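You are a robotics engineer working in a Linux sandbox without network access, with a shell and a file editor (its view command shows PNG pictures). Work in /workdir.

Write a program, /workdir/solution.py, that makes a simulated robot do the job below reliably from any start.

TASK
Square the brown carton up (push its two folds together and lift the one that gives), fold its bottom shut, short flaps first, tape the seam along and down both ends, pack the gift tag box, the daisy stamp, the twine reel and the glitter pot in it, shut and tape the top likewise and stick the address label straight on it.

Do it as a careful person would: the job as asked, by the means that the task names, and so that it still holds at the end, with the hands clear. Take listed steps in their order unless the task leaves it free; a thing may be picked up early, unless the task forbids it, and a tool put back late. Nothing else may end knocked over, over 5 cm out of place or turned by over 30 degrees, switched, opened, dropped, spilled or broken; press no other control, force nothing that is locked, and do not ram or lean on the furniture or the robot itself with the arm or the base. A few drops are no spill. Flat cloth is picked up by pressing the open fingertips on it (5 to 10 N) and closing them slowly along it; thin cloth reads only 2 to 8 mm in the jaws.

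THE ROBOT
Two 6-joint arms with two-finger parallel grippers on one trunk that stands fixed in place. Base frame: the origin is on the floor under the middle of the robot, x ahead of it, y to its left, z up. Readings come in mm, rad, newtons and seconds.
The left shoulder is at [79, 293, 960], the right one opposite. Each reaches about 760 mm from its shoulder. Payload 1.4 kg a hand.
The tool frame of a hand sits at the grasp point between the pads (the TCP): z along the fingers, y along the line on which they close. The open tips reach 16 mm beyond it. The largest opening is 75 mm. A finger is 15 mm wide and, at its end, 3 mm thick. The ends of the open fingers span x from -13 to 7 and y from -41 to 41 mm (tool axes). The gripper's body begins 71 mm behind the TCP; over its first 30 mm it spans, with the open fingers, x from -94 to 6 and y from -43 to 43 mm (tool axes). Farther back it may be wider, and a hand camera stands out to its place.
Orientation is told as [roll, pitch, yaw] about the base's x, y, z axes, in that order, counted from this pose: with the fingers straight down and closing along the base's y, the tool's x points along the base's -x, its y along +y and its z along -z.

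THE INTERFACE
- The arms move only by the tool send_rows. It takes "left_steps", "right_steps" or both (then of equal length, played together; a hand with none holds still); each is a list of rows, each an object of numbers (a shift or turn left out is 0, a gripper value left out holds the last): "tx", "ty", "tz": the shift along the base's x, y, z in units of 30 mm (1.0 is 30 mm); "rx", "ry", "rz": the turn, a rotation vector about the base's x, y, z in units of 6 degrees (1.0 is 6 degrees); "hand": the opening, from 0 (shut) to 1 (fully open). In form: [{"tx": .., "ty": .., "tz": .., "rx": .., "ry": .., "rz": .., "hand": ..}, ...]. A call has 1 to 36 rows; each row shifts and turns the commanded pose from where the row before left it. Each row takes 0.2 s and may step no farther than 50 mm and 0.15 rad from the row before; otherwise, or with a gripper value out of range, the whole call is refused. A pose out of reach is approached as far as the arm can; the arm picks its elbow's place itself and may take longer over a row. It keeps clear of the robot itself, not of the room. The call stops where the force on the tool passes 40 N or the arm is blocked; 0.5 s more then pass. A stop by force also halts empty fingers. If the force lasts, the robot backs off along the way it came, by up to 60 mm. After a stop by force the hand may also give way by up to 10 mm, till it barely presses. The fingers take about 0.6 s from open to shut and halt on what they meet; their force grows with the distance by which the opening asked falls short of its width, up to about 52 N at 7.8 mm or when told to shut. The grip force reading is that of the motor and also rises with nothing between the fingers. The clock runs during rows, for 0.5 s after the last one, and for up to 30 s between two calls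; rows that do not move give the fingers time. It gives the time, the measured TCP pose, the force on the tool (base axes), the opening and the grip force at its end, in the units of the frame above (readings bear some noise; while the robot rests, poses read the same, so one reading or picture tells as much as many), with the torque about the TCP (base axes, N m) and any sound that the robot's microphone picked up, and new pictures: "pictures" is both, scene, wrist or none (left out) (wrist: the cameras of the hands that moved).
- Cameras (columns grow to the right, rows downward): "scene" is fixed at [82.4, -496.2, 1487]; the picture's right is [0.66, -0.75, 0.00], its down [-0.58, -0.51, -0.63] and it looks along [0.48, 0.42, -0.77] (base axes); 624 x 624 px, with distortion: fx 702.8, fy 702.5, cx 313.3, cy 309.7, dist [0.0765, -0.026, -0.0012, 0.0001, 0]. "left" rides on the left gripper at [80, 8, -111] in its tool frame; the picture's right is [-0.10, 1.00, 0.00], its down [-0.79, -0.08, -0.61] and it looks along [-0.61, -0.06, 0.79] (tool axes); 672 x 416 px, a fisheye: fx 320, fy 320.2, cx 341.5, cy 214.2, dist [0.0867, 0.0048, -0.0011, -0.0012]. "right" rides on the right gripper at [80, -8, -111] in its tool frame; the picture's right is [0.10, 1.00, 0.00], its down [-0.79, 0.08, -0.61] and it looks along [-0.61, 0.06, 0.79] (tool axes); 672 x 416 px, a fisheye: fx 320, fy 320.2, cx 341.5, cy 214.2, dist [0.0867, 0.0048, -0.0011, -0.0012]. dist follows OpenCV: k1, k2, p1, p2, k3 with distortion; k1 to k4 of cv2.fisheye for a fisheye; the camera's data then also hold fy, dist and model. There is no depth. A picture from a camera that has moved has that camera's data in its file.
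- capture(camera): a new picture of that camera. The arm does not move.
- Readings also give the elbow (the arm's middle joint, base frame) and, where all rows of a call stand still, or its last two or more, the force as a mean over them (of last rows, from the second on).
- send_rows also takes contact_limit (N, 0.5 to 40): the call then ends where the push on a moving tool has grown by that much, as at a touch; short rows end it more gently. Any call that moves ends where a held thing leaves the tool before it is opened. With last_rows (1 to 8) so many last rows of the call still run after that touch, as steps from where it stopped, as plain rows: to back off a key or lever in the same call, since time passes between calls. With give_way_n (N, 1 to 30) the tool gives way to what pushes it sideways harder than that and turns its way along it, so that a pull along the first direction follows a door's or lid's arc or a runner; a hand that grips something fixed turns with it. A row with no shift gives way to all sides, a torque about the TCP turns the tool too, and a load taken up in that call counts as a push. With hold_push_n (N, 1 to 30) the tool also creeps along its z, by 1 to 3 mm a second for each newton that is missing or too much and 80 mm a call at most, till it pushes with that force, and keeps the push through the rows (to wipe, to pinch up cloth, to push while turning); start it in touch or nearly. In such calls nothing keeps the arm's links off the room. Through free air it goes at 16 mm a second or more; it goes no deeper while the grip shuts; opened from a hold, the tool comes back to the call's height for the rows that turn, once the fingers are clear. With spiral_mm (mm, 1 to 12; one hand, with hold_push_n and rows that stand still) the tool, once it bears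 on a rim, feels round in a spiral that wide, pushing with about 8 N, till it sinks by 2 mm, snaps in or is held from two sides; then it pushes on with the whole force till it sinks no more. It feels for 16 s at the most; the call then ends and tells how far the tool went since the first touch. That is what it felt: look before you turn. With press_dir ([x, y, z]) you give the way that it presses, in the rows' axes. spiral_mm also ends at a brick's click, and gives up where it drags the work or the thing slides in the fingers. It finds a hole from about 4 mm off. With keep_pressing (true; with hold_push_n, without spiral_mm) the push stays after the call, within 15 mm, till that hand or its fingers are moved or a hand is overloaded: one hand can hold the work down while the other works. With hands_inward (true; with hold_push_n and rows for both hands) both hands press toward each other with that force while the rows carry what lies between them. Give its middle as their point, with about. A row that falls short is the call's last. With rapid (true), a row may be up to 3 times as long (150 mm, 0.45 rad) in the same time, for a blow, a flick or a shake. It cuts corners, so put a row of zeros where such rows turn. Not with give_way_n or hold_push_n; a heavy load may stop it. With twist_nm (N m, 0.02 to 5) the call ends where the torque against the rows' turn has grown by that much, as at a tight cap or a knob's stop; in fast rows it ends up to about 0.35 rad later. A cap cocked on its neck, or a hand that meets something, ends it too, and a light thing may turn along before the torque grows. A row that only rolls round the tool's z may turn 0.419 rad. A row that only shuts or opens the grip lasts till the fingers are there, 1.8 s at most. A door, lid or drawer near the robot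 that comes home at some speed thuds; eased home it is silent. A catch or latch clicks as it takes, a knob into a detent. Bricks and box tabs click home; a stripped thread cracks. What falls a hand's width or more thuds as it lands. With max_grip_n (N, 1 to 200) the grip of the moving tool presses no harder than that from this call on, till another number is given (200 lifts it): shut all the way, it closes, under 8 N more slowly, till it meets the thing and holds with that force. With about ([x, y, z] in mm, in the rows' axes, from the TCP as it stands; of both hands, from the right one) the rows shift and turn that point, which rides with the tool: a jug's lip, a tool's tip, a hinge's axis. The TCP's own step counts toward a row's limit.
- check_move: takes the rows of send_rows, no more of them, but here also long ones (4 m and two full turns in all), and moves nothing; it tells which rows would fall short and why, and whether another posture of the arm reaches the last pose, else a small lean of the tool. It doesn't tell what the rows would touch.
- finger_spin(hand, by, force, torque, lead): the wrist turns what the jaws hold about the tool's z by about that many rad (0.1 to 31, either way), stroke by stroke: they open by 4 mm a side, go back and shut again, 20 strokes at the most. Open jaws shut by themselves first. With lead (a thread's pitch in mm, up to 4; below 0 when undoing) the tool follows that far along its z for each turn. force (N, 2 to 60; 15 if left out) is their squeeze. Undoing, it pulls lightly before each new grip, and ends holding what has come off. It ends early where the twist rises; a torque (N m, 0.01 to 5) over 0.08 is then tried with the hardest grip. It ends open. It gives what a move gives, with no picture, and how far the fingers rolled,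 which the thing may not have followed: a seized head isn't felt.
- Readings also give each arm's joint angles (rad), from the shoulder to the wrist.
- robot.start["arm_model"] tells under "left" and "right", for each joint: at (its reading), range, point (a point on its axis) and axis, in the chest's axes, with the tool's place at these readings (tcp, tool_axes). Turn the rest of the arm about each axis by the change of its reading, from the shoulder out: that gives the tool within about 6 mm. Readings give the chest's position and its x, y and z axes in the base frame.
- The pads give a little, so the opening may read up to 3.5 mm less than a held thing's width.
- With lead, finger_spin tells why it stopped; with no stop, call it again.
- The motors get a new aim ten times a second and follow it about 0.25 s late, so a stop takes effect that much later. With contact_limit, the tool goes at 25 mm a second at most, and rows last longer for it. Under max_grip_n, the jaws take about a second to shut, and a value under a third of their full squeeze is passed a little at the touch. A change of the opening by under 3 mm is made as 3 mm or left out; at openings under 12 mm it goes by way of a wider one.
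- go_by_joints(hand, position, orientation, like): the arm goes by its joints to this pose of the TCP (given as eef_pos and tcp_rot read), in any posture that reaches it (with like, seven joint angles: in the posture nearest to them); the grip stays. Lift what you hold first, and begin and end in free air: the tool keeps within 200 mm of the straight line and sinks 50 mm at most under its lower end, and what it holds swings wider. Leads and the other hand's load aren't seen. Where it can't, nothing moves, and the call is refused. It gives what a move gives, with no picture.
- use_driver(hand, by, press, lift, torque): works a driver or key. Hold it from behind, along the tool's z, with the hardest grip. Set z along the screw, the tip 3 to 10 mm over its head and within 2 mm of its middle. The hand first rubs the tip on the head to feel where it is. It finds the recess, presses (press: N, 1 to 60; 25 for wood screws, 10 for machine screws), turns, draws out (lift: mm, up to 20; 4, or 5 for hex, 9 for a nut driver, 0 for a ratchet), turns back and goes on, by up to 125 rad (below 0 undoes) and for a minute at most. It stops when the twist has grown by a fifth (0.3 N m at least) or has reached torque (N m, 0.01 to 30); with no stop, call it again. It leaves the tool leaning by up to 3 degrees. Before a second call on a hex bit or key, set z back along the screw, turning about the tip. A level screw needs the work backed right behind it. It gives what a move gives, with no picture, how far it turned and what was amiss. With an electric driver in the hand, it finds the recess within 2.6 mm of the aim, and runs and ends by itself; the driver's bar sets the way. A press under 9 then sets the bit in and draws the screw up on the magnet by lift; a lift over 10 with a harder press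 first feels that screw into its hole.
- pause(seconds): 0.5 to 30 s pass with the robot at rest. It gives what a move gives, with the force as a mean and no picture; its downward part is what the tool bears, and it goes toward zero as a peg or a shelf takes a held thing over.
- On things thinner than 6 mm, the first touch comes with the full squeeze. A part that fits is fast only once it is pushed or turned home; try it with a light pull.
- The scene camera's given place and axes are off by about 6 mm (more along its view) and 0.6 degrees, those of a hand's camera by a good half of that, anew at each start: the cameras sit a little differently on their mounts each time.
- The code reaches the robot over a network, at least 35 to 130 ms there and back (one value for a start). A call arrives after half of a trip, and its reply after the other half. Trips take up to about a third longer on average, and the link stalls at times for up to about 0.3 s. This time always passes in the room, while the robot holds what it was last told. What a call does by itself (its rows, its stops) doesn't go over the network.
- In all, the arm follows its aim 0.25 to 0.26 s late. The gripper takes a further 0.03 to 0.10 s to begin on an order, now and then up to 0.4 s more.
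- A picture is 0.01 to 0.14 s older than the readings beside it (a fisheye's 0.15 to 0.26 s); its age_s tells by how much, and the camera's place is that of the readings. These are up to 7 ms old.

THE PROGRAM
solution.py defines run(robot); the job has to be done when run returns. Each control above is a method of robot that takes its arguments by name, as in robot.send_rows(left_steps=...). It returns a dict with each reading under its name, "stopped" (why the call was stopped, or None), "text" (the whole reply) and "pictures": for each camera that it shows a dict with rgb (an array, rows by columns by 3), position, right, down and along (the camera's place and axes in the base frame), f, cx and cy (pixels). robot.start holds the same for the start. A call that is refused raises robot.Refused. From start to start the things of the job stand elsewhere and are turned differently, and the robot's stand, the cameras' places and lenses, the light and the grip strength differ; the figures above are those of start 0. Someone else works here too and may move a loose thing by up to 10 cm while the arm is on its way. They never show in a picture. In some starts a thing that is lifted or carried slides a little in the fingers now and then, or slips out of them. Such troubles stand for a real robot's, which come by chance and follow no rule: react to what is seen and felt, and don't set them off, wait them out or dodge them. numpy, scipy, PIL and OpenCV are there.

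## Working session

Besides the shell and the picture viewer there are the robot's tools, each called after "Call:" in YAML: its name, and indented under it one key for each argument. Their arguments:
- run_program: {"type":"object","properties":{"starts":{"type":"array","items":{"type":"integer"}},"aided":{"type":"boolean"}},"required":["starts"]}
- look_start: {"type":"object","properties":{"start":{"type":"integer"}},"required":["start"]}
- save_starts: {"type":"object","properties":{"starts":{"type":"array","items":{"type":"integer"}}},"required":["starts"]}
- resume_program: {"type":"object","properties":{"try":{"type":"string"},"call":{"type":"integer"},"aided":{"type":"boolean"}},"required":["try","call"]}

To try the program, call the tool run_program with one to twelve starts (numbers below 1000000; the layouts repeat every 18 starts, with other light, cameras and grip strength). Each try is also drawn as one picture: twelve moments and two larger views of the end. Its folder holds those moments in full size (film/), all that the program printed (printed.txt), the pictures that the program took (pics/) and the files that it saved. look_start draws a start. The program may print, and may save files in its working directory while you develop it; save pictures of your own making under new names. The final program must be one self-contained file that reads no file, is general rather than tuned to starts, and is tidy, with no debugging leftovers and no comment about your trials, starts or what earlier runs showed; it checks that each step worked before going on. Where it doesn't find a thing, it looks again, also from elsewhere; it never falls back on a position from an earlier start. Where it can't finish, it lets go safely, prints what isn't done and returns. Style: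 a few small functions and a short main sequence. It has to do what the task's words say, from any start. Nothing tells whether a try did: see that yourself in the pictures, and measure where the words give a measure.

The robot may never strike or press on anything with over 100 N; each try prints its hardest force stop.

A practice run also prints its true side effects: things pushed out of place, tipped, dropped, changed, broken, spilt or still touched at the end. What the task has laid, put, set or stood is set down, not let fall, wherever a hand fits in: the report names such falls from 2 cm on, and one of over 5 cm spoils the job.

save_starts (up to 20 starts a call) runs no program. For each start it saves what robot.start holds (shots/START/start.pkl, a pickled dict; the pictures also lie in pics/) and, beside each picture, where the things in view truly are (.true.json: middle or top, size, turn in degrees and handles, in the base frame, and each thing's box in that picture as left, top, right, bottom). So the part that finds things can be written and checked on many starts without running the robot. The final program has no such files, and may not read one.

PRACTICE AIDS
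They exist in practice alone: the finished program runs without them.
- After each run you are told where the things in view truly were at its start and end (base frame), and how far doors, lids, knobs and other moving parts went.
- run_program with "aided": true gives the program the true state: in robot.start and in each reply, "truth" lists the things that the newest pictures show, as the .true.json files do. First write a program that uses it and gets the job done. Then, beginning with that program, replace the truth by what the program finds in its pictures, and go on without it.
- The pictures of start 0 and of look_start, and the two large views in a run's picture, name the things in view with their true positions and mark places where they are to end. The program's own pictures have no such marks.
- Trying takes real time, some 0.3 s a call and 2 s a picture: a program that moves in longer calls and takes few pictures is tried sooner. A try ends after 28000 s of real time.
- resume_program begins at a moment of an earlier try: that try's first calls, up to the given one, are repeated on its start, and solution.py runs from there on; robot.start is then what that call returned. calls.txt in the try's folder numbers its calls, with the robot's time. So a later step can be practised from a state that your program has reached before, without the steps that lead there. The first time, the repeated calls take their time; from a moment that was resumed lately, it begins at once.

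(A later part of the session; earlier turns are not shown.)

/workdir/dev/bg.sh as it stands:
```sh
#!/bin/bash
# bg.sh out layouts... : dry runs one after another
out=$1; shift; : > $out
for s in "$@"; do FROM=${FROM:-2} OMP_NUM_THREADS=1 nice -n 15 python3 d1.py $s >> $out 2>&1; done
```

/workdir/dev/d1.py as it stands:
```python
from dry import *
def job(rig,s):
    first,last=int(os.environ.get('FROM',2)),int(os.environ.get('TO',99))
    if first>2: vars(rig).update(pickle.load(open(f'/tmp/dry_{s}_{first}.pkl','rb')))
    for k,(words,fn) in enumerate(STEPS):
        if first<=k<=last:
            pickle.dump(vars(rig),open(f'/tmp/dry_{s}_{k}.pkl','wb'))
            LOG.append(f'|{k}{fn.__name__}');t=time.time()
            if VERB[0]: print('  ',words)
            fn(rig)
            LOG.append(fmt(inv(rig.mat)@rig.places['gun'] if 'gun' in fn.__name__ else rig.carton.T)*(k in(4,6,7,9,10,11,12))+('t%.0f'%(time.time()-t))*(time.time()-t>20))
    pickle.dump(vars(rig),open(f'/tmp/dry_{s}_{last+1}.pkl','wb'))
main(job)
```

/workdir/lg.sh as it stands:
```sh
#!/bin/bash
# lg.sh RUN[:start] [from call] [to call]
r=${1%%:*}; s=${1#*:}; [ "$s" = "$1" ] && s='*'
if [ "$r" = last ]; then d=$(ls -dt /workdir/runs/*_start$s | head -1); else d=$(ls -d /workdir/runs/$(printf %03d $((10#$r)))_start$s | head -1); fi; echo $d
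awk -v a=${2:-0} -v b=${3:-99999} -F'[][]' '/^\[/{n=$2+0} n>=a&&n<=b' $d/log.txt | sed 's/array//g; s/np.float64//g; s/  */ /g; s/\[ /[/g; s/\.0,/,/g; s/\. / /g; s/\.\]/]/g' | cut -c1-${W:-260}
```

```bash
cd /workdir/dev; cat dry.py | head -70; cat common.py | head -40; (./bg.sh /tmp/o1.txt 2 10 5 &) ; (./bg.sh /tmp/o2.txt 1 12 13 &) ; sleep 1; cd ..; W=230 ./lg.sh 102:41 60 470 | grep -v "fit\|CHECKP\|approach" | cut -c1-200 | head -150
```

```text
"""Kinematic rehearsal of the job's steps in all layouts."""
from common import *
import time,traceback
g=load();globals().update({k:v for k,v in g.items() if k[:2]!='__'})
LAY=pickle.load(open('/workdir/dev/layouts.pkl','rb'))
def true_layout(s):
    d=dict(LAY[s]);t=truth(s)
    mat=d['mat']
    off=vec(-10,-2,0)
    def P(n,z,dy=90):
        return flat_pose(*(vec(*t[n]['centre'])+off)[:2],heading(mat)+wrap(t[n]['yaw']+dy-heading(mat),180),z)
    if 'address label' in t: d['label']=P('address label',815)
    else: d['label']=mat@pose((80,310,75))
    if 'picking tray' in t: d['tray']=P('picking tray',740)
    else: d['tray']=mat@pose((-100,320,0))
    return d
LOG=[];VERB=[False]
class Dry(Rehearsal):
    def adopt(s,arm,merit,mark,path):
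        if s.top: LOG.append('%s%.0f'%(arm.side[0],mark)+'!'*int(mark<0))
        if VERB[0]: print('     ','' if s.top else '   (trial)',sys._getframe(1).f_code.co_name,sys._getframe(2).f_code.co_name,arm.side,'%.1f %.1f'%(merit,mark))
        return path if s.top else Rehearsal.adopt(s,arm,merit,mark,path)
    def expect(s,fact,words):
        if not fact and 'no place' in words: raise Trouble(words)
    def travel(s,arm,goal,things=(),**k):
        try: Rehearsal.travel(s,arm,goal,things)
        except Trouble:
            if VERB[0]: print('      NOWAY',arm.side,sys._getframe(1).f_code.co_name,sys._getframe(2).f_code.co_name)
            if not s.top: raise
            LOG.append('NOWAY'+arm.side[0]+'!');s.move({arm:goal})
def trial(rig,least):
    t=Dry(rig,least);t.top=False;return t
def note(*a):
    if a[0]=='rehearsed': LOG.append('<%s:%s>'%(a[2][0] if a[2] else '',a[3]))
    if a[0]=='strength' and sys._getframe(1).f_locals['rig'].top: LOG.append('S%d/%d,%.2f,%.2f'%a[1:])
g['note']=note;g['Rehearsal']=trial
for n in ('snap','brief','gunlog','located','noted'): g[n]=lambda *a,**k:None
def setup(s):
    d=true_layout(s)
    rig=Dry.__new__(Dry);rig.robot=None;rig.top=True;rig.worst=99;rig.least=-2.5
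    rig.left,rig.right=rig.arms=Arm('left'),Arm('right');rig.mat=mat=d['mat'];rig.scene_camera=pose(start(s)['pictures']['scene']['position']);rig.or_else=[];rig.unsure=[];rig.packed={};rig.sounds=''
    for a in rig.arms: a.goal=a.aim=a.reading=pose((270,-a.sign*300,1010),turn(Y,-15)@DOWN);a.q=a.wanted=a.joints(a.goal)[0];a.width=40;a.force=np.zeros(3)
    rig.places={"table":mat,"room":mat,"trunk":np.eye(4),"leaflet":d['leaflet']@pose(-10*X,turn(Y,42)),"gun":d['gun'],"feeder":d['label'],"label":d['label'],"tray":d['tray']}
    rig.places.update({n:d['tray']@pose((x,y,4),turn(Z,90)) for n,(x,y) in zip(GOODS,((42,38),(-42,-42),(-42,42),(42,-47)))})
    rig.homes={};rig.carton=lying(flat_pose(*d['flat'][:2,3],heading(d['flat'])),FLAT)
    rig.rest(*rig.arms)
    return rig
Arm.accept=lambda s:None
def fmt(T): return '(%.0f,%.0f,%.0f)'%(T[0,3],T[1,3],heading(T))
def main(job):
    ss=[int(x) for x in sys.argv[1].split(',')] if len(sys.argv)>1 and sys.argv[1]!='all' else range(18)
    VERB[0]=len(sys.argv)>2 and sys.argv[2]=='v'
    def one(s):
        LOG.clear();rig=setup(s);t=time.time()
        try: job(rig,s)
        except Trouble as e: LOG.append('TROUBLE '+str(e))
        print(s,' '.join(LOG),'cpu%.0f'%(time.time()-t),flush=True)
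    ss=list(ss)
    if len(ss)>1 and os.fork()==0:
        for s in ss[1::2]: one(s)
        os._exit(0)
    for s in (ss[::2] if len(ss)>1 else ss): one(s)
    if len(ss)>1: os.wait()
import sys,glob,pickle,json,os
sys.path.insert(0,'/workdir')
def load(*parts):
    import types
    m=sys.modules['job']=types.ModuleType('job');g=m.__dict__
    for f in sorted(glob.glob('/workdir/src/*.py')):
        if not parts or os.path.basename(f)[0] in parts:
            exec(compile(open(f).read(),f,'exec'),g)
    return g
import numpy as np,cv2
def start(s): return pickle.load(open(f'/workdir/shots/{s}/start.pkl','rb'))
def truth(s):
    seen={}
    for c in ['scene','left','right']:
        for t in json.load(open(f'/workdir/shots/{s}/pics/000_{c}.true.json'))['things']: seen[t['name']]=t
    return seen
def pic(path):
    d=json.load(open(path[:-4]+'.json')); d['rgb']=cv2.imread(path)[...,::-1].copy(); return d
def save(name,im,f=1):
    if im.ndim==2: im=np.dstack([im]*3)
    if f!=1: im=cv2.resize(im,None,fx=f,fy=f,interpolation=cv2.INTER_CUBIC if f>1 else cv2.INTER_AREA)
    cv2.imwrite('/workdir/v/'+name+'.png',np.clip(im,0,255).astype(np.uint8)[...,::-1])
def grid(ims,cols):
    h=max(i.shape[0] for i in ims);w=max(i.shape[1] for i in ims)
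    ims=[np.pad(i if i.ndim==3 else np.dstack([i]*3),((0,h-i.shape[0]),(0,w-i.shape[1]),(0,0))) for i in ims]
    while len(ims)%cols: ims.append(ims[0]*0)
    return np.vstack([np.hstack(ims[i:i+cols]) for i in range(0,len(ims),cols)])
np.set_printoptions(precision=2,suppress=True,linewidth=160)
def lastrun(): return sorted(glob.glob('/workdir/runs/*'),key=os.path.getmtime)[-1]
def snapview(View,run,k):
    d=lastrun() if run=='last' else '/workdir/runs/'+run
    s=pickle.load(open(sorted(glob.glob(d+'/s_*.pkl'))[k],'rb')); v=View.__new__(View); v.__dict__.update(s['view']); v.info=s; return v
def rundir(r):
    r,s=(str(r).split(':')+['*'])[:2]
    return sorted(glob.glob('/workdir/runs/%s_start%s'%('*' if r=='last' else '%03d'%int(r),s)),key=os.path.getmtime)[-1]
def loadview(g,f):
    s=pickle.load(open(f,'rb'));v=g['View'].__new__(g['View']);vars(v).update(s['view']);v.info=s
    v.rgb=cv2.imdecode(v.rgb,1)[...,::-1].copy();v.clear=np.float32(cv2.imdecode(v.clear,0)/255);return v
/workdir/runs/102_start41
[63] find gun scene score 0.82 moved [40.8 1.3]
[64] find feeder scene score 0.91 moved [12.9 2.5] err [8.3 -3.5] 1.3
[65] find tray scene score 0.57 moved [3.2 11 ] err [10.4 -4.9] -0.2
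[66] find gift tag box scene score 0.76 moved [53.5 2.7] err [10.6 -6.3] -3.0
[67] find daisy stamp scene score 0.83 moved [59.3 3 ] err [8.4 -4.8] -3.2
[68] find twine reel scene score 0.82 moved [62 0] err [8.6 -3.8] -0.2
[69] find glitter pot scene score 0.62 moved [60.9 0 ] err [6.7 -1.5] -0.2
[69] ===== open the carton
[70] located [540.4 160 746.4] shear -86.5 moved [36.6 13.9] flaps [0 0 0 0] 
[70] rehearsed trial [13] 0.0
[70] plan left 108.9 8.9 erect/lay_out/drag_flat
[70] plan right 105.4 6.4 erect/lay_out/drag_flat
[83] l [-3.1 0.2 -2 ] [0 0 -7] r [0.1 -1.3 -4.2] [0 0 -7]
[86] l [-2.6 -10.4 -3.1] [-0.8 -4.8 -7.3] r [4.1 -2.7 -3.5] [-0.3 -1.1 -8.6]
[89] l [0.1 -8.6 -3 ] [-0.3 -5.6 -8.6] r [-3.6 -1.8 -3.9] [-0.5 -1.6 -9 ]
[92] l [-0.8 6.7 -3.7] [0.9 -4.1 -10.3] r [19.8 17.1 33.6] [-0.2 -0.3 -3.4]
[95] l [-0 -9.4 -3.6] [1.2 -3.9 -10.4] r [22.4 11.9 31.8] [-1.3 -1.3 -3 ]
[99] located [543.8 135.4 746.4] shear -86.5 moved [74.8 29.1] flaps [0 0 0 0] 
[99] rehearsed trial [1] 0.0
[99] plan left 108.9 8.9 erect/lay_out/drag_flat
[99] plan right 105.9 6.9 erect/lay_out/drag_flat
[112] l [-1 0.7 -2.3] [0.3 0.2 -8.1] r [-3.5 -3.1 -5.3] [-0.6 -0.2 -7.5]
[115] l [-0.8 -7.4 -2.6] [0.8 -3.3 -9.7] r [2.3 -1.1 -4.5] [-0.4 -0.9 -9.4]
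[118] l [-1.2 -16.1 -3.5] [0.4 -5.2 -9.4] r [-2.6 -0.5 -2.7] [-0.4 -0.4 -9.5]
[121] TROUBLE a hand has lost its work persist/erect/lay_out/drag_flat/work/expect
[122] trouble
[129] located [540.5 93.7 748.5] shear -85.0 moved [42 5.8] flaps [0 0 0 0] 
[129] rehearsed trial [13] 0.0
[129] plan left 108.9 8.9 erect/lay_out/drag_flat
[129] plan right 106.6 7.6 erect/lay_out/drag_flat
[140] l [-0.5 1 -3.4] [0 0 -7] r [-2.3 -0.2 -4.3] [0 0 -7]
[143] l [-2.2 0 -3.1] [2.4 0.9 -9.2] r [0.2 -3 -5.1] [-0.4 -0.7 -8.7]
[146] l [0.8 1.8 -3 ] [3.2 1 -10.7] r [-4.8 -0.3 -4.4] [-0.5 -0.6 -8.4]
[149] l [4.3 2.3 -2.5] [3.7 1.3 -10.5] r [-2 -0.8 -3.6] [-0.6 -0.3 -8.4]
[152] l [6.4 2.6 -2.1] [4.1 1.4 -10.2] r [20.9 13.4 25.9] [0.8 1.1 -4.5]
[156] located [543.6 93.1 748.5] shear -85.0 moved [50.6 32.8] flaps [0 0 0 0] 
[156] rehearsed trial [1] 0.0
[156] plan left 108.9 8.9 erect/lay_out/drag_flat
[156] plan right 106.6 7.6 erect/lay_out/drag_flat
[166] l [-1.3 2.4 -3.4] [0 0 -7] r [-2.9 -0.4 -3.8] [0 0 -7]
[169] l [-7.2 -4.9 -3.9] [0.8 0.2 -8.1] r [-4.6 -5.6 -4.1] [-2.6 -1.3 -6 ]
[172] l [-4.6 0.9 -4.4] [0.1 -0.4 -9.4] r [-7.5 0 -4 ] [-3.8 -1.7 -4.5]
[175] l [-1.3 3 -3.3] [0.7 0.2 -10.8] r [-9.1 3.6 -4.2] [-4.3 -0.8 -4.7]
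[178] l [-3.9 0.5 -3.3] [0.8 0.6 -10.9] r [-5.4 0.4 -4.2] [-4.5 -0.2 -5.3]
[182] located [517.6 81 748.5] shear -85.0 moved [22.7 10.7] flaps [0 0 0 0] 
[182] rehearsed trial [1] 0.0
[182] plan left 109.0 9.0 erect/lay_out/drag_flat
[182] plan right 108.6 8.6 erect/lay_out/drag_flat
[193] l [-3.9 0.6 -3.7] [-0.1 0 -7.8] r [-4 -2.1 -4.7] [-0.4 -0.1 -7.5]
[196] l [-2.5 0.7 -3.2] [-2.1 0.7 -9.4] r [-8.6 -5.6 -6.1] [-4.2 -1.3 -4.7]
[199] l [-2.8 1.9 -3.4] [-2.1 0.8 -10.9] r [-8 -3.6 -5.4] [-4.4 -1.3 -4.8]
[202] l [-2.9 1.4 -3.4] [-2 1.1 -10.9] r [-6.3 -1.8 -5 ] [-4.5 -1.1 -5.1]
[205] l [-1.8 1.6 -2.9] [-2 1.2 -10.9] r [-7.7 -1.3 -5.3] [-4.8 -0.9 -5.4]
[209] located [511.1 79.2 748.5] shear -85.0 moved [16 8.5] flaps [0 0 0 0] 
[209] plan right 80.1 1.2 erect/open_up/plan_opening
[209] plan left 99.8 0.2 erect/open_up/plan_opening
[209] strength 29.0 18.0 -0.28016649959323553 -0.17364817766693033
[209] plan right 0 -0.8 erect/open_up
[218] left tip [3 -5.6 -1.2]
[219] open [-0.5 16.1 5.9] [-1.3 -14.7 -0.4] 370.5
[220] open [-1.7 20.4 5.6] [7.2 -15.4 -2.6] 370.8
[221] open [-1.3 20 5.2] [0 -20.8 1.1] 369.0
[222] lw6 open [-1.8 18.8 4.9] [4.7 -14.7 3.1] 370.0
[223] lw22 open [-2.1 17.9 4.3] [-2.4 -19.6 3.8] 363.1
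[224] lw48 open [-1.1 9.5 -3.3] [-4.3 -10.3 1.6] 340.3
[225] lw96 open [-0.4 2.2 0.5] [-10.8 -9.6 -3.4] 257.8
[226] lw37 open [-1.5 1 0.9] [0.6 0.7 2.3] 386.8
[231] located [512.6 37.6 789.1] shear -51.9 moved [7.6 2.4] flaps [0 0 0 0] 
[231] ===== stand it up
[232] located [512.6 37.8 789 ] shear -52.0 moved [0.2 0 ] flaps [0 0 0 0] 
[232] rehearsed stand_up [0] 2.0
[232] plan left 94.4 2.0 stand/stand_up
[239] pinched [2.7]
[240] bb-4 lw41 raised [-0.9 -1.9 2.1]
[241] lw40 stood [1.2 -0.6 -8.5]
[245] located [538.3 44.6 867 ] shear -49.5 moved [15.5 0.7] err [6.1 -1.8 1 ] -1.0 tilt 90 flaps [0 0 0 0] lw40
[245] ===== square it
[246] located [538.4 44.7 867 ] shear -49.4 moved [0.1 0 ] err [6.1 -1.8 1 ] -1.0 tilt 90 flaps [0 0 0 0] lw40
[246] rehearsed square [10] 2.2
[246] plan left 91.3 2.2 square_up/square
[246] plan right 94.0 4.0 square_up/square
[259] pinched [2.7, 2.7]
[270] located [611.6 37.3 867 ] shear 0.1 moved [3.6 0.1] err [7 -4.8 1 ] -0.0 tilt 90 flaps [0 0 0 0] 
[270] ===== fold the bottom's short flaps
[271] located [611.7 37.2 867 ] shear 0.2 moved [0.1 0 ] err [7.1 -4.9 1 ] -0.0 tilt 90 flaps [0 0 0 0] 
[271] rehearsed trial [0] 0.5
[271] plan left 99.6 6.8 fold_shorts/shift/square
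[271] plan right 96.6 4.3 fold_shorts/shift/square
[282] pinched [2.5, 2.7]
[288] located [470.2 156 867 ] shear -1.9 moved [5.9 1 ] err [6.5 2.3 1 ] -0.1 tilt 90 flaps [0 0 0 0] lw88
[288] plan left 98.4 0.4 fold_shorts/fold_both_shorts/bend
[298] pinched [2.7]
[301] [382 163 866] -85.0 90 rb55 bb-4 lw85 bent
[306] located [463.2 158.9 867 ] shear -8.5 moved [7.6 5 ] err [7.5 -1.8 1 ] -0.0 tilt 90 flaps [0 21 0 0] rb30 bb-3 lw82
[306] plan left 103.3 8.9 fold_shorts/fold_both_shorts/fold_down/hold
[314] pinched [2.7]
[314] plan right 39.0 0.8 fold_shorts/fold_both_shorts/fold_down/sweep
[318] [379 166 866] -84.0 90 rb30 bb-3 lw82 r [1.1 0.3 -4.8] [0 0 0] l [-3 0.6 -5.2] [0 0 -13]
[320] [380 166 866] -83.0 90 rb35 bb-3 lw81 r [3 1.9 4.5] [1.1 2.1 -1.5] l [-2.9 1.4 -5.2] [-0.1 -1.2 -13 ]
[323] [385 170 869] -80.0 90 lb3 rb42 bb-8 lw78 r [-6.1 8.9 1.6] [0.5 5.3 -2.9] l [-3.1 -1.8 -5.2] [-0.1 -1.9 -13 ]
[326] [389 175 872] -79.0 91 lb6 rb48 bb-11 lw77 r [-11.3 4.4 -15.1] [-0.1 7.7 -6.3] l [-3.1 -8.5 -4.4] [-0.1 -1.3 -13 ]
[329] [393 172 869] -76.0 90 lb3 rb51 bb-14 lw76 r [-18.3 8.7 -22.8] [-0.8 5.6 -8.6] l [-3.7 -6 -4.9] [-0 -0.3 -13 ]
[332] [397 170 866] -76.0 90 rb54 bb-16 lw76 r [-22.9 9.7 -32.9] [-1.1 3.4 -8.6] l [-5.2 -4.4 -4.4] [0 0.9 -13 ]
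[333] STOPPED stopped in row 5 (right hand): the arm was blocked; the commanded pose is now the measured one fold_shorts/fold_both_shorts/fold_down/work
[335] STOPPED stopped in row 2 (right hand): the arm was blocked; the commanded pose is now the measured one fold_shorts/fold_both_shorts/fold_down/work
[335] TROUBLE a hand was stopped at work: stopped in row 2 (right hand): the arm was blocked; the commanded pose is now the measured one persist/fold_shorts/fold_both_shorts/fold_down/work/expect
[336] [401 173 867] -77.0 89 rb53 bb-10 lw80 trouble
[344] located [474.7 186 867 ] shear -7.5 moved [29.4 4.7] err [7.1 -0.2 1 ] -0.4 tilt 90 flaps [0 21 0 0] bb-5 lw84
[344] rehearsed trial [1] 0.5
[344] plan left 103.3 8.9 fold_shorts/shift/hold
[350] pinched [2.7]
[353] [391 168 866] -85.0 90 bb-5 rb31 lw78 l [1.5 -1.4 0.1] [0.2 -0.8 -0.2]
[357] located [475.2 153.9 867 ] shear -12.9 moved [8.7 5 ] err [8.2 -3.5 1 ] -0.0 tilt 90 flaps [0 21 0 0] bb-5 rb31 lw78
[357] plan left 103.1 8.7 fold_shorts/fold_both_shorts/fold_down/hold
[363] pinched [2.7]
[363] plan right 64.4 0.8 fold_shorts/fold_both_shorts/fold_down/sweep
[367] [390 168 866] -85.0 90 rb30 bb-5 lw77 r [-1 -0.6 -4.1] [0 0 0] l [1.4 0.7 -0.7] [0 0 -13]
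[368] [392 168 866] -84.0 90 rb34 bb-7 lw76 r [1.4 0.7 4 ] [0.3 1.3 -1.3] l [1.5 1.6 -0.7] [-0.2 -1.2 -13 ]
[371] [394 172 869] -84.0 90 lb3 rb44 bb-11 lw76 r [-3.9 7.1 -1.8] [0.2 4.8 -3.2] l [-0.2 -2.5 -0.4] [-0.3 -1.9 -13 ]
[374] [400 176 872] -81.0 91 lb6 rb48 bb-15 lw74 r [-13.2 6.8 -15.1] [0.4 7.4 -6.9] l [-0.7 -8.2 0.3] [-0.2 -1.3 -13 ]
[377] [404 174 870] -79.0 91 lb4 rb50 bb-17 lw73 r [-19.8 8.6 -25.7] [-1.1 5.5 -8.6] l [-1.3 -6.9 0.1] [-0 -0.3 -13 ]
[378] STOPPED stopped in row 2 (right hand): the arm was blocked; the commanded pose is now the measured one fold_shorts/fold_both_shorts/fold_down/work
[380] STOPPED stopped in row 1 (right hand): the arm was blocked; the commanded pose is now the measured one fold_shorts/fold_both_shorts/fold_down/work
[380] TROUBLE a hand was stopped at work: stopped in row 1 (right hand): the arm was blocked; the commanded pose is now the measured one persist/fold_shorts/fold_both_shorts/fold_down/work/expect
[381] [408 175 866] -80.0 89 rb48 bb-12 lw77 trouble
[390] located [484.9 181.4 867 ] shear -10.5 moved [29.1 3.8] err [8.2 -0.3 1 ] -0.2 tilt 90 flaps [0 24 0 0] bb-6 lw81
[390] rehearsed trial [1] 2.2
[390] plan left 103.2 8.8 fold_shorts/shift/hold
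[396] pinched [2.7]
[400] [395 175 866] -84.0 90 bb-7 rb31 lw74 l [-0.3 -3.6 -5 ] [0.7 -1 -1.6]
[404] located [478 157.4 867 ] shear -16.5 moved [12.7 5.8] err [7.6 -2.2 1 ] -0.3 tilt 90 flaps [0 24 0 0] bb-7 rb31 lw74
[404] plan left 102.8 8.4 fold_shorts/fold_both_shorts/fold_down/hold
[410] pinched [2.7]
[410] plan right -7.7 -2.8 fold_shorts/fold_both_shorts/fold_down/sweep
[410] TROUBLE the right hand cannot get at its work persist/fold_shorts/fold_both_shorts/fold_down/sweep/adopt
[411] [394 177 866] -85.0 90 bb-7 rb31 lw74 trouble
[418] located [481.4 160.5 867 ] shear -14.6 moved [4.6 3.7] err [12.5 0.1 1 ] -2.9 tilt 90 flaps [0 24 0 0] lw74
[418] rehearsed trial [1] 1.0
[418] plan left 102.9 8.5 fold_shorts/shift/hold
[424] pinched [2.7]
[428] [381 177 866] -88.0 90 bb-7 rb30 lw73 l [0 0.8 -1.2] [-0.8 -0.8 -0 ]
[432] located [463.7 152 867 ] shear -16.6 moved [3.4 3.1] err [8.1 -7 1 ] 1.0 tilt 90 flaps [0 24 0 0] bb-7 rb30 lw73
[432] plan left 102.8 8.4 fold_shorts/fold_both_shorts/fold_down/hold
[438] pinched [2.7]
[438] plan right 70.8 1.4 fold_shorts/fold_both_shorts/fold_down/sweep
[446] [380 173 866] -88.0 90 rb30 bb-7 lw74 r [0 0.5 -4 ] [0.5 0.4 -1 ] l [-0.7 0 1.9] [0 0 -13]
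[447] [383 173 866] -86.0 90 rb34 bb-9 lw73 r [0.4 3.3 2.6] [1 1.8 -2.4] l [-0.4 1.1 1.7] [-0.3 -1.1 -13 ]
[450] [388 175 868] -84.0 90 rb41 bb-14 lw71 r [-6.8 11.7 -3.2] [1 5.6 -5 ] l [-1.1 -0.5 2.4] [-0.4 -1.6 -13 ]
[453] [391 179 870] -83.0 91 lb4 rb49 bb-19 lw70 r [-10.6 12.9 -12.3] [0.3 6.8 -7.6] l [-2 -5.4 3 ] [-0.3 -1.1 -13 ]
```

```bash
cd /workdir/dev; DRAW= python3 sheet.py 102:41 288,301,306,336,381 60,60,560,560 480 3; cp ../v/a.png ../v/a1.png; cd ..;  W=230 ./lg.sh 102:49 170 400 | grep -v "fit\|CHECKP\|approach" | cut -c1-180 | head -90
```

```text
/workdir/runs/102_start41 5
/workdir/runs/102_start49
[176] pinched [2.7, 2.7]
[182] located [417 126.2 867 ] shear -1.7 moved [2.6 0.5] err [-10 8.2 1 ] 0.2 tilt 90 flaps [0 0 0 0] bb-4 lw89
[182] plan left 98.4 0.4 fold_shorts/fold_both_shorts/bend
[190] pinched [2.7]
[193] [348 130 867] -93.0 90 rb56 bb-4 lw85 bent
[198] located [409.3 128.8 867 ] shear -7.7 moved [8.2 4.8] err [-11.6 8.4 1 ] -0.0 tilt 90 flaps [0 27 0 0] rb31 bb-4 lw83
[198] plan left 103.5 9.0 fold_shorts/fold_both_shorts/fold_down/hold
[205] pinched [2.5]
[205] plan right 77.1 2.5 fold_shorts/fold_both_shorts/fold_down/sweep
[209] [345 133 866] -91.0 90 rb31 bb-4 lw82 r [-0.4 1.6 -0.3] [0 0 0] l [0.5 -0.5 -1.3] [0 0 -13]
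[210] [345 133 867] -91.0 90 rb39 bb-4 lw82 r [0.9 5.2 3.7] [0.1 1.2 -1 ] l [0.8 0.6 -0.8] [-0.1 -0.9 -13 ]
[213] [348 138 870] -89.0 90 lb4 rb52 bb-8 lw81 r [-3.8 8.5 1 ] [-0.2 4.9 -2.6] l [-0.1 -4.4 -0.1] [-0.2 -1.4 -13 ]
[216] [347 141 872] -90.0 90 lb5 rb64 bb-12 lw82 r [0.1 8.3 -6 ] [0.3 7.4 -6.3] l [-0.4 -7.8 0.4] [-0.2 -1 -13 ]
[219] [348 142 866] -90.0 90 rb71 bb-12 lw84 r [1.3 10.3 -7.2] [0.9 5.9 -7.8] l [-1.5 -8.7 -0.7] [-0 -0.1 -13 ]
[222] [349 142 866] -90.0 90 rb72 bb-13 lw84 r [0 8.8 -20.8] [1.2 3.7 -9.1] l [-2.4 -9.5 -0.7] [0.2 1 -13 ]
[225] [349 142 866] -90.0 90 rb74 bb-13 lw84 r [-0.2 2.6 -35.5] [1 1.1 -9.9] l [-3.1 -10.8 -0.2] [0.3 2.2 -13 ]
[228] TROUBLE a hand has lost its work persist/fold_shorts/fold_both_shorts/fold_down/work/expect
[229] [350 141 866] -90.0 90 rb75 bb-14 lw84 trouble
[230] STOPPED stopped in row 2 (left hand): the force on the tool passed its limit at 40 N (the readings are from after the stop); the commanded pose is now the measured one withdr
[236] located [418.3 28.2 867 ] shear -3.9 moved [101.1 14.5] err [-9.1 5.7 1 ] 0.5 tilt 90 flaps [0 90 0 0] lw87
[236] rehearsed trial [0] 0.7
[236] plan right 104.9 11.4 fold_shorts/shift/hold
[242] pinched [2.7]
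[244] [350 130 867] -97.0 90 rb92 bb-7 lw87 r [-0.8 0.8 -2.6] [0 0 0]
[248] located [416.1 121.3 867 ] shear -4.2 moved [3.8 0.9] err [-9.1 6.4 1 ] -0.2 tilt 90 flaps [0 90 0 0] rb92 bb-7 lw87
[248] plan left 100.8 0.8 fold_shorts/fold_both_shorts/bend
[254] pinched [2.7]
[257] [347 127 866] -98.0 90 lb55 bb-7 rb77 lw87 bent
[262] located [413.5 118.5 867 ] shear -4.7 moved [3.8 0.5] err [-10.4 7 1 ] 0.3 tilt 90 flaps [33 90 0 0] lb30 bb-7 rb77 lw86
[262] plan right 105.0 11.4 fold_shorts/fold_both_shorts/fold_down/hold
[269] pinched [2.5]
[269] plan left 79.6 1.8 fold_shorts/fold_both_shorts/fold_down/sweep
[274] [347 128 866] -98.0 90 lb30 rb77 bb-7 lw86 l [0.9 1.2 -0.5] [0 0 0] r [1.1 -0.4 -0.4] [0 0 -11.3]
[275] [347 128 866] -98.0 90 lb41 rb77 bb-7 lw86 l [0 -2.1 -2.7] [-0.1 -0.6 -1 ] r [1.4 -0.7 -0.6] [0.2 0.7 -12 ]
[278] [349 128 866] -98.0 90 lb54 rb77 bb-7 lw86 l [-0.8 -9.1 -5.7] [0.3 -3.9 -6.1] r [0.2 -0.6 -0.4] [0.2 0.9 -12.2]
[281] [350 127 866] -99.0 90 lb78 rb77 bb-7 lw87 l [-2.8 -11.5 -0.5] [-0 -5.7 -8.1] r [-0.6 0 -0.2] [0.1 0.4 -11.7]
[282] [350 127 866] -99.0 90 lb99 rb77 bb-6 lw87 l [-3.5 -4.2 -0.3] [-0 -5 -8] r [-1 0.9 -0.5] [-0.1 -0.5 -10.8]
[285] [350 127 866] -99.0 90 lb119 rb77 bb-6 lw87 l [4.8 6.4 9.5] [0.5 -0.3 -3.8] r [-0.5 1.2 0.1] [-0.3 -1.5 -9.9]
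[286] [350 127 866] -99.0 90 lb130 rb77 bb-6 lw87 l [-2.3 1.6 -0.6] [0.8 2 -1 ] r [-1.2 1.6 0.2] [-0.5 -2.2 -9.3]
[287] [350 127 866] -99.0 90 lb143 rb77 bb-6 lw91 l [-4.6 -1.5 -3.8] [0.8 3 0.1] r [-1.2 1.6 0.3] [-0.6 -2.6 -8.9]
[289] [350 127 866] -99.0 90 lb144 rb77 bb-6 lw91 folded
[295] located [414.5 119.4 867 ] shear -1.8 moved [1.4 1.1] err [-10 6.6 1 ] 0.2 tilt 90 flaps [84 90 0 0] rb77 bb-6 lb85 lw89
[295] ===== fold the bottom's long flaps
[296] located [414.4 119.2 867 ] shear -1.7 moved [0.2 0.1] err [-10.1 6.1 1 ] 0.3 tilt 90 flaps [84 90 0 0] rb77 bb-6 lb85 lw89
[296] rehearsed trial [0] 1.7
[296] plan right 102.7 9.6 fold_longs/shift/hold
[304] pinched [2.7]
[306] [359 83 867] -75.0 90 rb77 lb85 bb-6 lw87 r [-1 0 -1.7] [0 0 0]
[310] located [428.1 105.2 867 ] shear -1.5 moved [3.1 1.6] err [-6 6.1 1 ] -1.4 tilt 90 flaps [84 90 0 0] rb77 bb-6 lb85 lw87
[310] plan left 103.6 10.0 fold_longs/shift/hold
[317] pinched [2.5]
[319] [433 0 867] -19.0 90 lb85 rb77 bb-6 lw87 l [0.3 -1.4 0.5] [0 0 0]
[323] located [453.7 75.7 867 ] shear -1.4 moved [3.6 0.5] err [-8.9 4.1 1 ] -0.7 tilt 90 flaps [84 90 0 0] lb85 bb-6 rb77 lw87
[324] plan right 82.6 1.7 fold_longs/ready_gun/swing_gun/take_gun/reach_for/way_to
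[327] find gun scene score 0.85 moved [0.2 0.1] err [-8.6 3 ] -0.2
[332] gun width 31.2 18.000000000000007
[333] STOPPED stopped in row 6 (right hand): the held thing left the tool; the commanded pose is now the measured one fold_longs/ready_gun/swing_gun
[333] TROUBLE a hand was stopped: stopped in row 6 (right hand): the held thing left the tool; the commanded pose is now the measured one persist/fold_longs/ready_gun/swing_gun/go/
[334] [435 0 866] -19.0 90 lb85 bb-6 rb77 lw87 trouble
[342] located [453.6 75.7 867 ] shear -1.5 moved [0.1 0.1] err [-9 4.1 1 ] -0.6 tilt 90 flaps [84 90 0 0] bb-6 lb85 lw87
[342] rehearsed trial [23] 0.6
[342] plan left 104.7 10.7 fold_longs/shift/hold
[348] pinched [2.7]
[350] [432 97 867] -11.0 90 lb85 rb77 lw87 l [0.1 2.5 -3.4] [0 0 0]
[354] located [441.7 176.4 867 ] shear -1.2 moved [5.2 0.8] err [-8.2 4.8 1 ] -1.3 tilt 90 flaps [84 90 0 0] bb-4 lb85 rb77 lw87
[355] plan right 82.1 0.6 fold_longs/ready_gun/swing_gun/take_gun/reach_for/way_to
[359] find gun scene score 0.86 moved [41.4 9.9] err [-7.2 4.6] 0.6
[359] plan right -1.9 -0.1 fold_longs/ready_gun/swing_gun/take_gun/reach_for/way_to
[361] find gun scene score 0.86 moved [0.3 0 ] err [-7 4.8] 0.6
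[366] gun width 29.8 17.999999999999996
[367] STOPPED stopped in row 5 (right hand): the held thing left the tool; the commanded pose is now the measured one fold_longs/ready_gun/swing_gun
[367] TROUBLE a hand was stopped: stopped in row 5 (right hand): the held thing left the tool; the commanded pose is now the measured one persist/fold_longs/ready_gun/swing_gun/go/
[368] [432 97 866] -11.0 90 bb-4 lb85 rb77 lw87 trouble
[376] located [441.7 176.5 867 ] shear -1.2 moved [0.1 0 ] err [-8.2 4.9 1 ] -1.3 tilt 90 flaps [84 90 0 0] bb-4 lb85 lw87
[376] TROUBLE there is no place where the hands can do the work persist/fold_longs/rehearsed/rehearsed
[377] [432 97 866] -11.0 90 bb-4 lb85 lw87 trouble
[384] located [441.7 176.5 867 ] shear -1.2 moved [0 0] err [-8.2 4.9 1 ] -1.3 tilt 90 flaps [84 90 0 0] bb-4 lb85 lw87
[384] TROUBLE there is no place where the hands can do the work persist/fold_longs/rehearsed/rehearsed
[385] [432 97 866] -11.0 90 bb-4 lb85 lw87 trouble
```

View /workdir/v/a1.png

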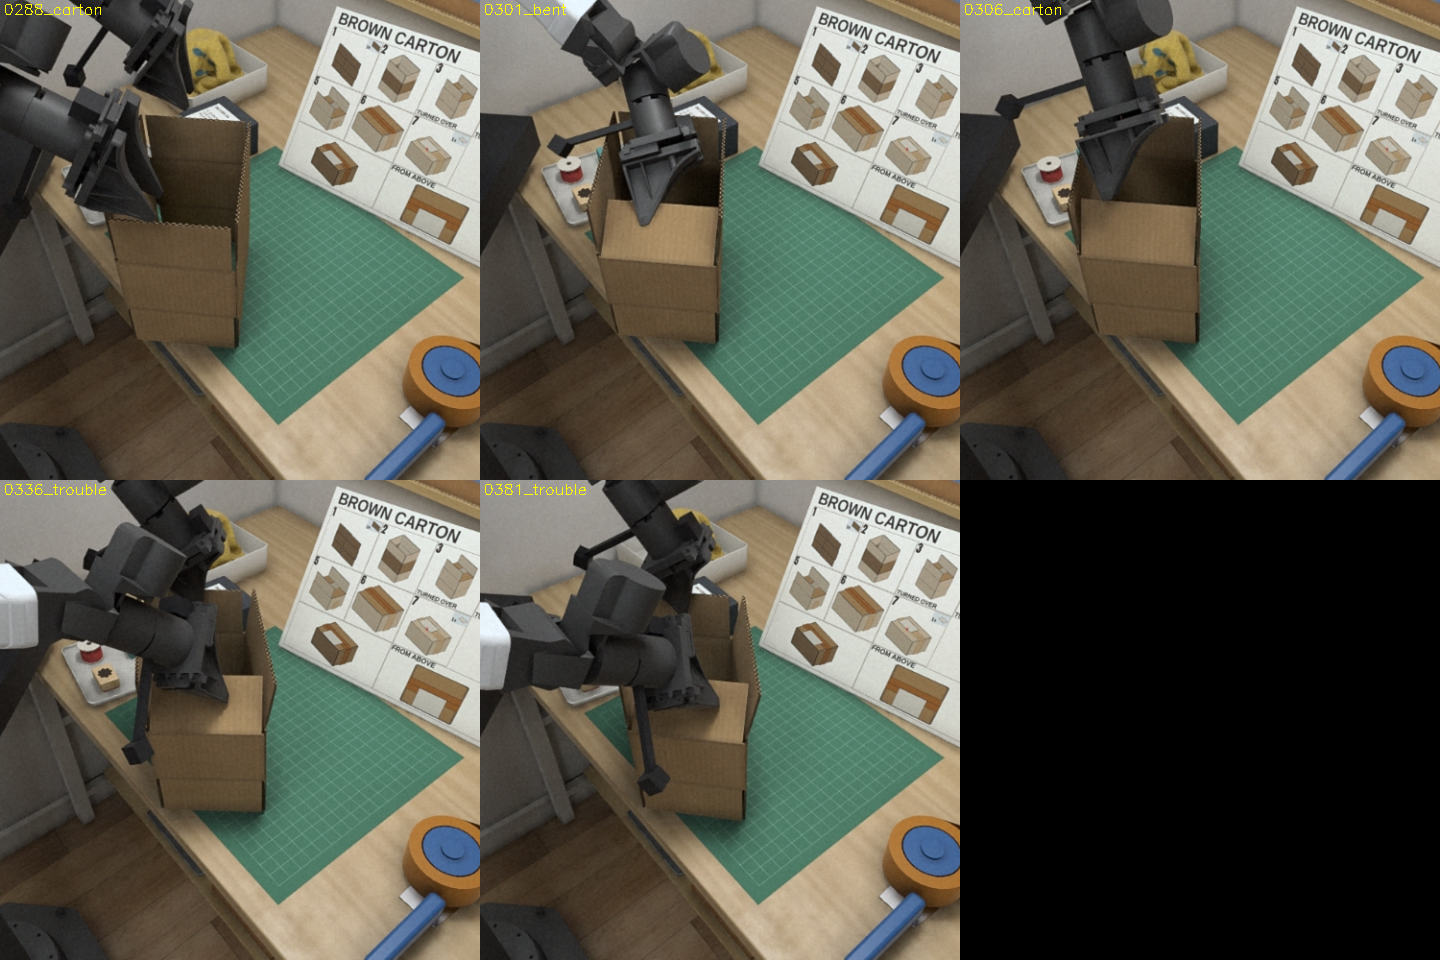

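```bash
cd /workdir; for d in runs/10[12]_*; do s=${d##*start}; echo -n "${d:5:3}:$s L$((s%18)) "; awk '/===== square it/{f=1} /===== fold the bottom.s long/{f=0} f&&/located/{for(i=1;i<=NF;i++) if($i=="shear") printf "%s ", $(i+1)} f&&/plan.*(bend|sweep)/{printf "[%s%s %s] ", substr($3,1,1), ($6~/bend/?"B":"S"), $5} f&&/TROUBLE/{printf "!! "} f&&/plan.*shift/{printf "sh "}' $d/log.txt | cut -c1-200; echo; done | grep .; cat /tmp/o1.txt /tmp/o2.txt
```

```text
101:18 L0 -44.8 0.2 0.3 [rB 0.5] -3.0 [lS 3.2] -0.8 [rB 0.4] -1.0 [rS 3.3] -0.9 
101:19 L1 -50.1 !! -50.3 -1.4 -1.3 sh -1.9 [rB 1.7] -4.1 [lS 3.2] -0.9 [rB 1.6] -1.1 [rS 4.7] -1.0 
101:20 L2 
101:21 L3 -47.3 !! -47.5 -1.2 -0.8 sh -4.8 [rB 0.5] -4.5 [lS 3.1] -1.2 [rB 1.8] -1.2 [rS 3.4] -1.1 
101:22 L4 
101:26 L8 -49.2 !! -49.4 -1.5 -1.4 sh -1.5 [rB 1.4] -4.8 [lS 3.2] -1.5 [rB 1.5] -1.0 [rS 3.3] -1.1 
101:27 L9 -48.8 !! -49.0 !! -48.8 !! -48.8 !! 
101:28 L10 -51.0 !! -51.3 -0.6 -0.6 sh -2.2 [rB 1.9] -4.0 [lS 3.2] -1.3 [rB 1.4] -1.4 [rS 5.0] -1.3 
101:30 L12 -47.7 -0.4 -0.5 sh -1.3 [rB 1.3] -4.5 [lS 3.1] -1.4 [rB 0.4] -1.5 [rS 3.3] -1.2 
101:31 L13 -44.5 -1.2 -1.2 sh !! !! 
101:33 L15 -49.8 !! -50.0 -1.5 -2.3 sh -6.1 [rB 0.4] -4.9 [lS 3.2] -2.0 [rB 1.3] -1.1 [rS 3.3] -1.4 
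101:35 L17 -41.3 -0.7 -0.7 sh -4.5 [rB 0.6] -4.2 [lS 3.2] -1.0 [rB 2.1] -1.3 [rS 3.3] -1.1 
102:36 L0 -41.6 0.6 0.6 [rB 0.5] -3.5 [lS 3.3] -0.6 [rB 0.5] -0.8 [rS 3.3] -0.7 
102:37 L1 -50.2 -1.1 -1.1 [rB 1.2] -4.9 [lS 3.2] -1.3 [rB 0.4] -1.0 [rS 3.3] -1.2 
102:38 L2 
102:40 L4 -40.9 -0.1 -0.1 [rB 0.7] -4.3 [lS 2.7] -0.8 [rB 0.4] -0.8 [rS 3.2] -0.7 
102:41 L5 -49.4 0.1 0.2 sh sh -1.9 [lB 0.4] -8.5 [rS 0.8] !! -7.5 sh -12.9 [rS 0.8] !! -10.5 sh -16.5 [rS -2.8] !! -14.6 sh -16.6 [rS 1.4] !! 
102:43 L7 -48.2 -1.6 -1.6 [rB 1.5] -4.3 [lS 2.9] -1.9 [rB 0.4] -0.9 [rS 3.3] -0.8 
102:45 L9 -40.0 -0.3 -0.3 [rB 0.7] -4.6 [lS 3.2] -0.9 [rB 0.4] -1.2 [rS 3.3] -1.1 
102:46 L10 -50.9 -1.4 -1.4 [rB 1.3] -3.5 [lS 3.2] -1.3 [rB 0.4] -1.4 [rS 3.3] -1.4 
102:48 L12 
102:49 L13 -56.7 -1.5 -1.7 sh sh -1.7 [lB 0.4] -7.7 [rS 2.5] !! -3.9 sh -4.2 [lB 0.8] -4.7 [lS 1.8] -1.8 
102:50 L14 -52.3 -0.5 -0.7 sh sh -1.6 [lB 0.4] -5.7 [rS 1.7] !! -12.1 sh -11.9 [rS 2.0] !! 
102:51 L15 -43.0 1.2 1.2 [rB 0.4] -4.3 [lS 2.8] -0.7 [rB 0.4] -0.7 [rS 3.3] -0.7 
```

```bash
cd /workdir; for d in runs/09[5-9]_* runs/10[0-2]_*; do grep -A2 "gun width" $d/log.txt | grep -v "^--" | awk -v d=${d:5} '/gun width/{if($5>5){printf "%s %s w%s sl%.0f | ", d,$1,$4,$5; getline; print substr($0,1,110)}}'; done; grep -h "^32[4-9] \|^33[0-4] " runs/102_start49/trace.txt | cut -c1-330; cd dev;  python3 sheet.py 102:49 323,327,334,359,368 60,60,624,624 480 3; cat /tmp/o1.txt /tmp/o2.txt
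```

```text
102_start49 [332] w31.2 sl18 | [333] STOPPED stopped in row 6 (right hand): the held thing left the tool; the commanded pose is now the measu
102_start49 [366] w29.8 sl18 | [367] STOPPED stopped in row 5 (right hand): the held thing left the tool; the commanded pose is now the measu
324 t=690.4 send_rows [('right_steps', 3)] fold_longs/ready_gun/swing_gun/take_gun/reach_for/grip stopped=None R [61.3, -539.1, 1040.4] F[0.6, -0.1, 0.3] w59.7 stops so far: 1, the hardest at 40 N
325 t=698.3 send_rows [('right_steps', 36)] fold_longs/ready_gun/swing_gun/take_gun/reach_for/travel stopped=None R [686.3, -141.0, 870.1] F[-3.2, -0.7, -0.3] w59.7 stops so far: 1, the hardest at 40 N
326 t=699.1 send_rows [('right_steps', 1)] fold_longs/ready_gun/swing_gun/take_gun/reach_for/travel stopped=None R [686.3, -141.0, 870.0] F[-6.0, -0.5, 0.4] w59.7 stops so far: 1, the hardest at 40 N
327 t=699.1 capture [('camera', 'scene')] fold_longs/ready_gun/swing_gun/take_gun/reach_for/find/look stopped=None  
328 t=701.9 send_rows [('right_steps', 7)] fold_longs/ready_gun/swing_gun/take_gun/move stopped=None R [731.6, -116.4, 787.1] F[-11.9, -3.2, 1.2] w59.7 stops so far: 1, the hardest at 40 N
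329 t=702.7 send_rows [('right_steps', 1)] fold_longs/ready_gun/swing_gun/take_gun/move stopped=None R [733.5, -113.2, 792.4] F[-9.3, -1.9, 2.7] w59.7 stops so far: 1, the hardest at 40 N
330 t=703.5 send_rows [('right_steps', 1)] fold_longs/ready_gun/swing_gun/take_gun/move stopped=None R [728.6, -113.7, 777.9] F[7.4, 1.5, -1.9] w59.7 stops so far: 1, the hardest at 40 N
331 t=704.3 send_rows [('right_steps', 1)] fold_longs/ready_gun/swing_gun/take_gun/move stopped=None R [730.6, -116.5, 784.5] F[0.0, -0.7, -2.5] w59.7 stops so far: 1, the hardest at 40 N
332 t=708.1 send_rows [('right_steps', 7), ('max_grip_n', 6)] fold_longs/ready_gun/swing_gun/take_gun/grip stopped=None R [733.6, -114.2, 794.7] F[-3.0, -0.2, -0.3] w31.2 stops so far: 1, the hardest at 40 N
333 t=710.9 send_rows [('right_steps', 12)] fold_longs/ready_gun/swing_gun stopped=stopped in row 6 (right hand): the held thing left the tool; the commanded pose is now the measured one R [749.2, -112.0, 859.4] F[-1.9, -0.4, 0.6] w0.0 stops so far: 1, the hardest at 40 N | stopped in row 6 (right hand): the held thing left the 
334 t=710.9 capture [('camera', 'scene')] troubled/snap/look stopped=None  
/workdir/runs/102_start49 5grep: runs/099_start0/log.txt: No such file or directory
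```

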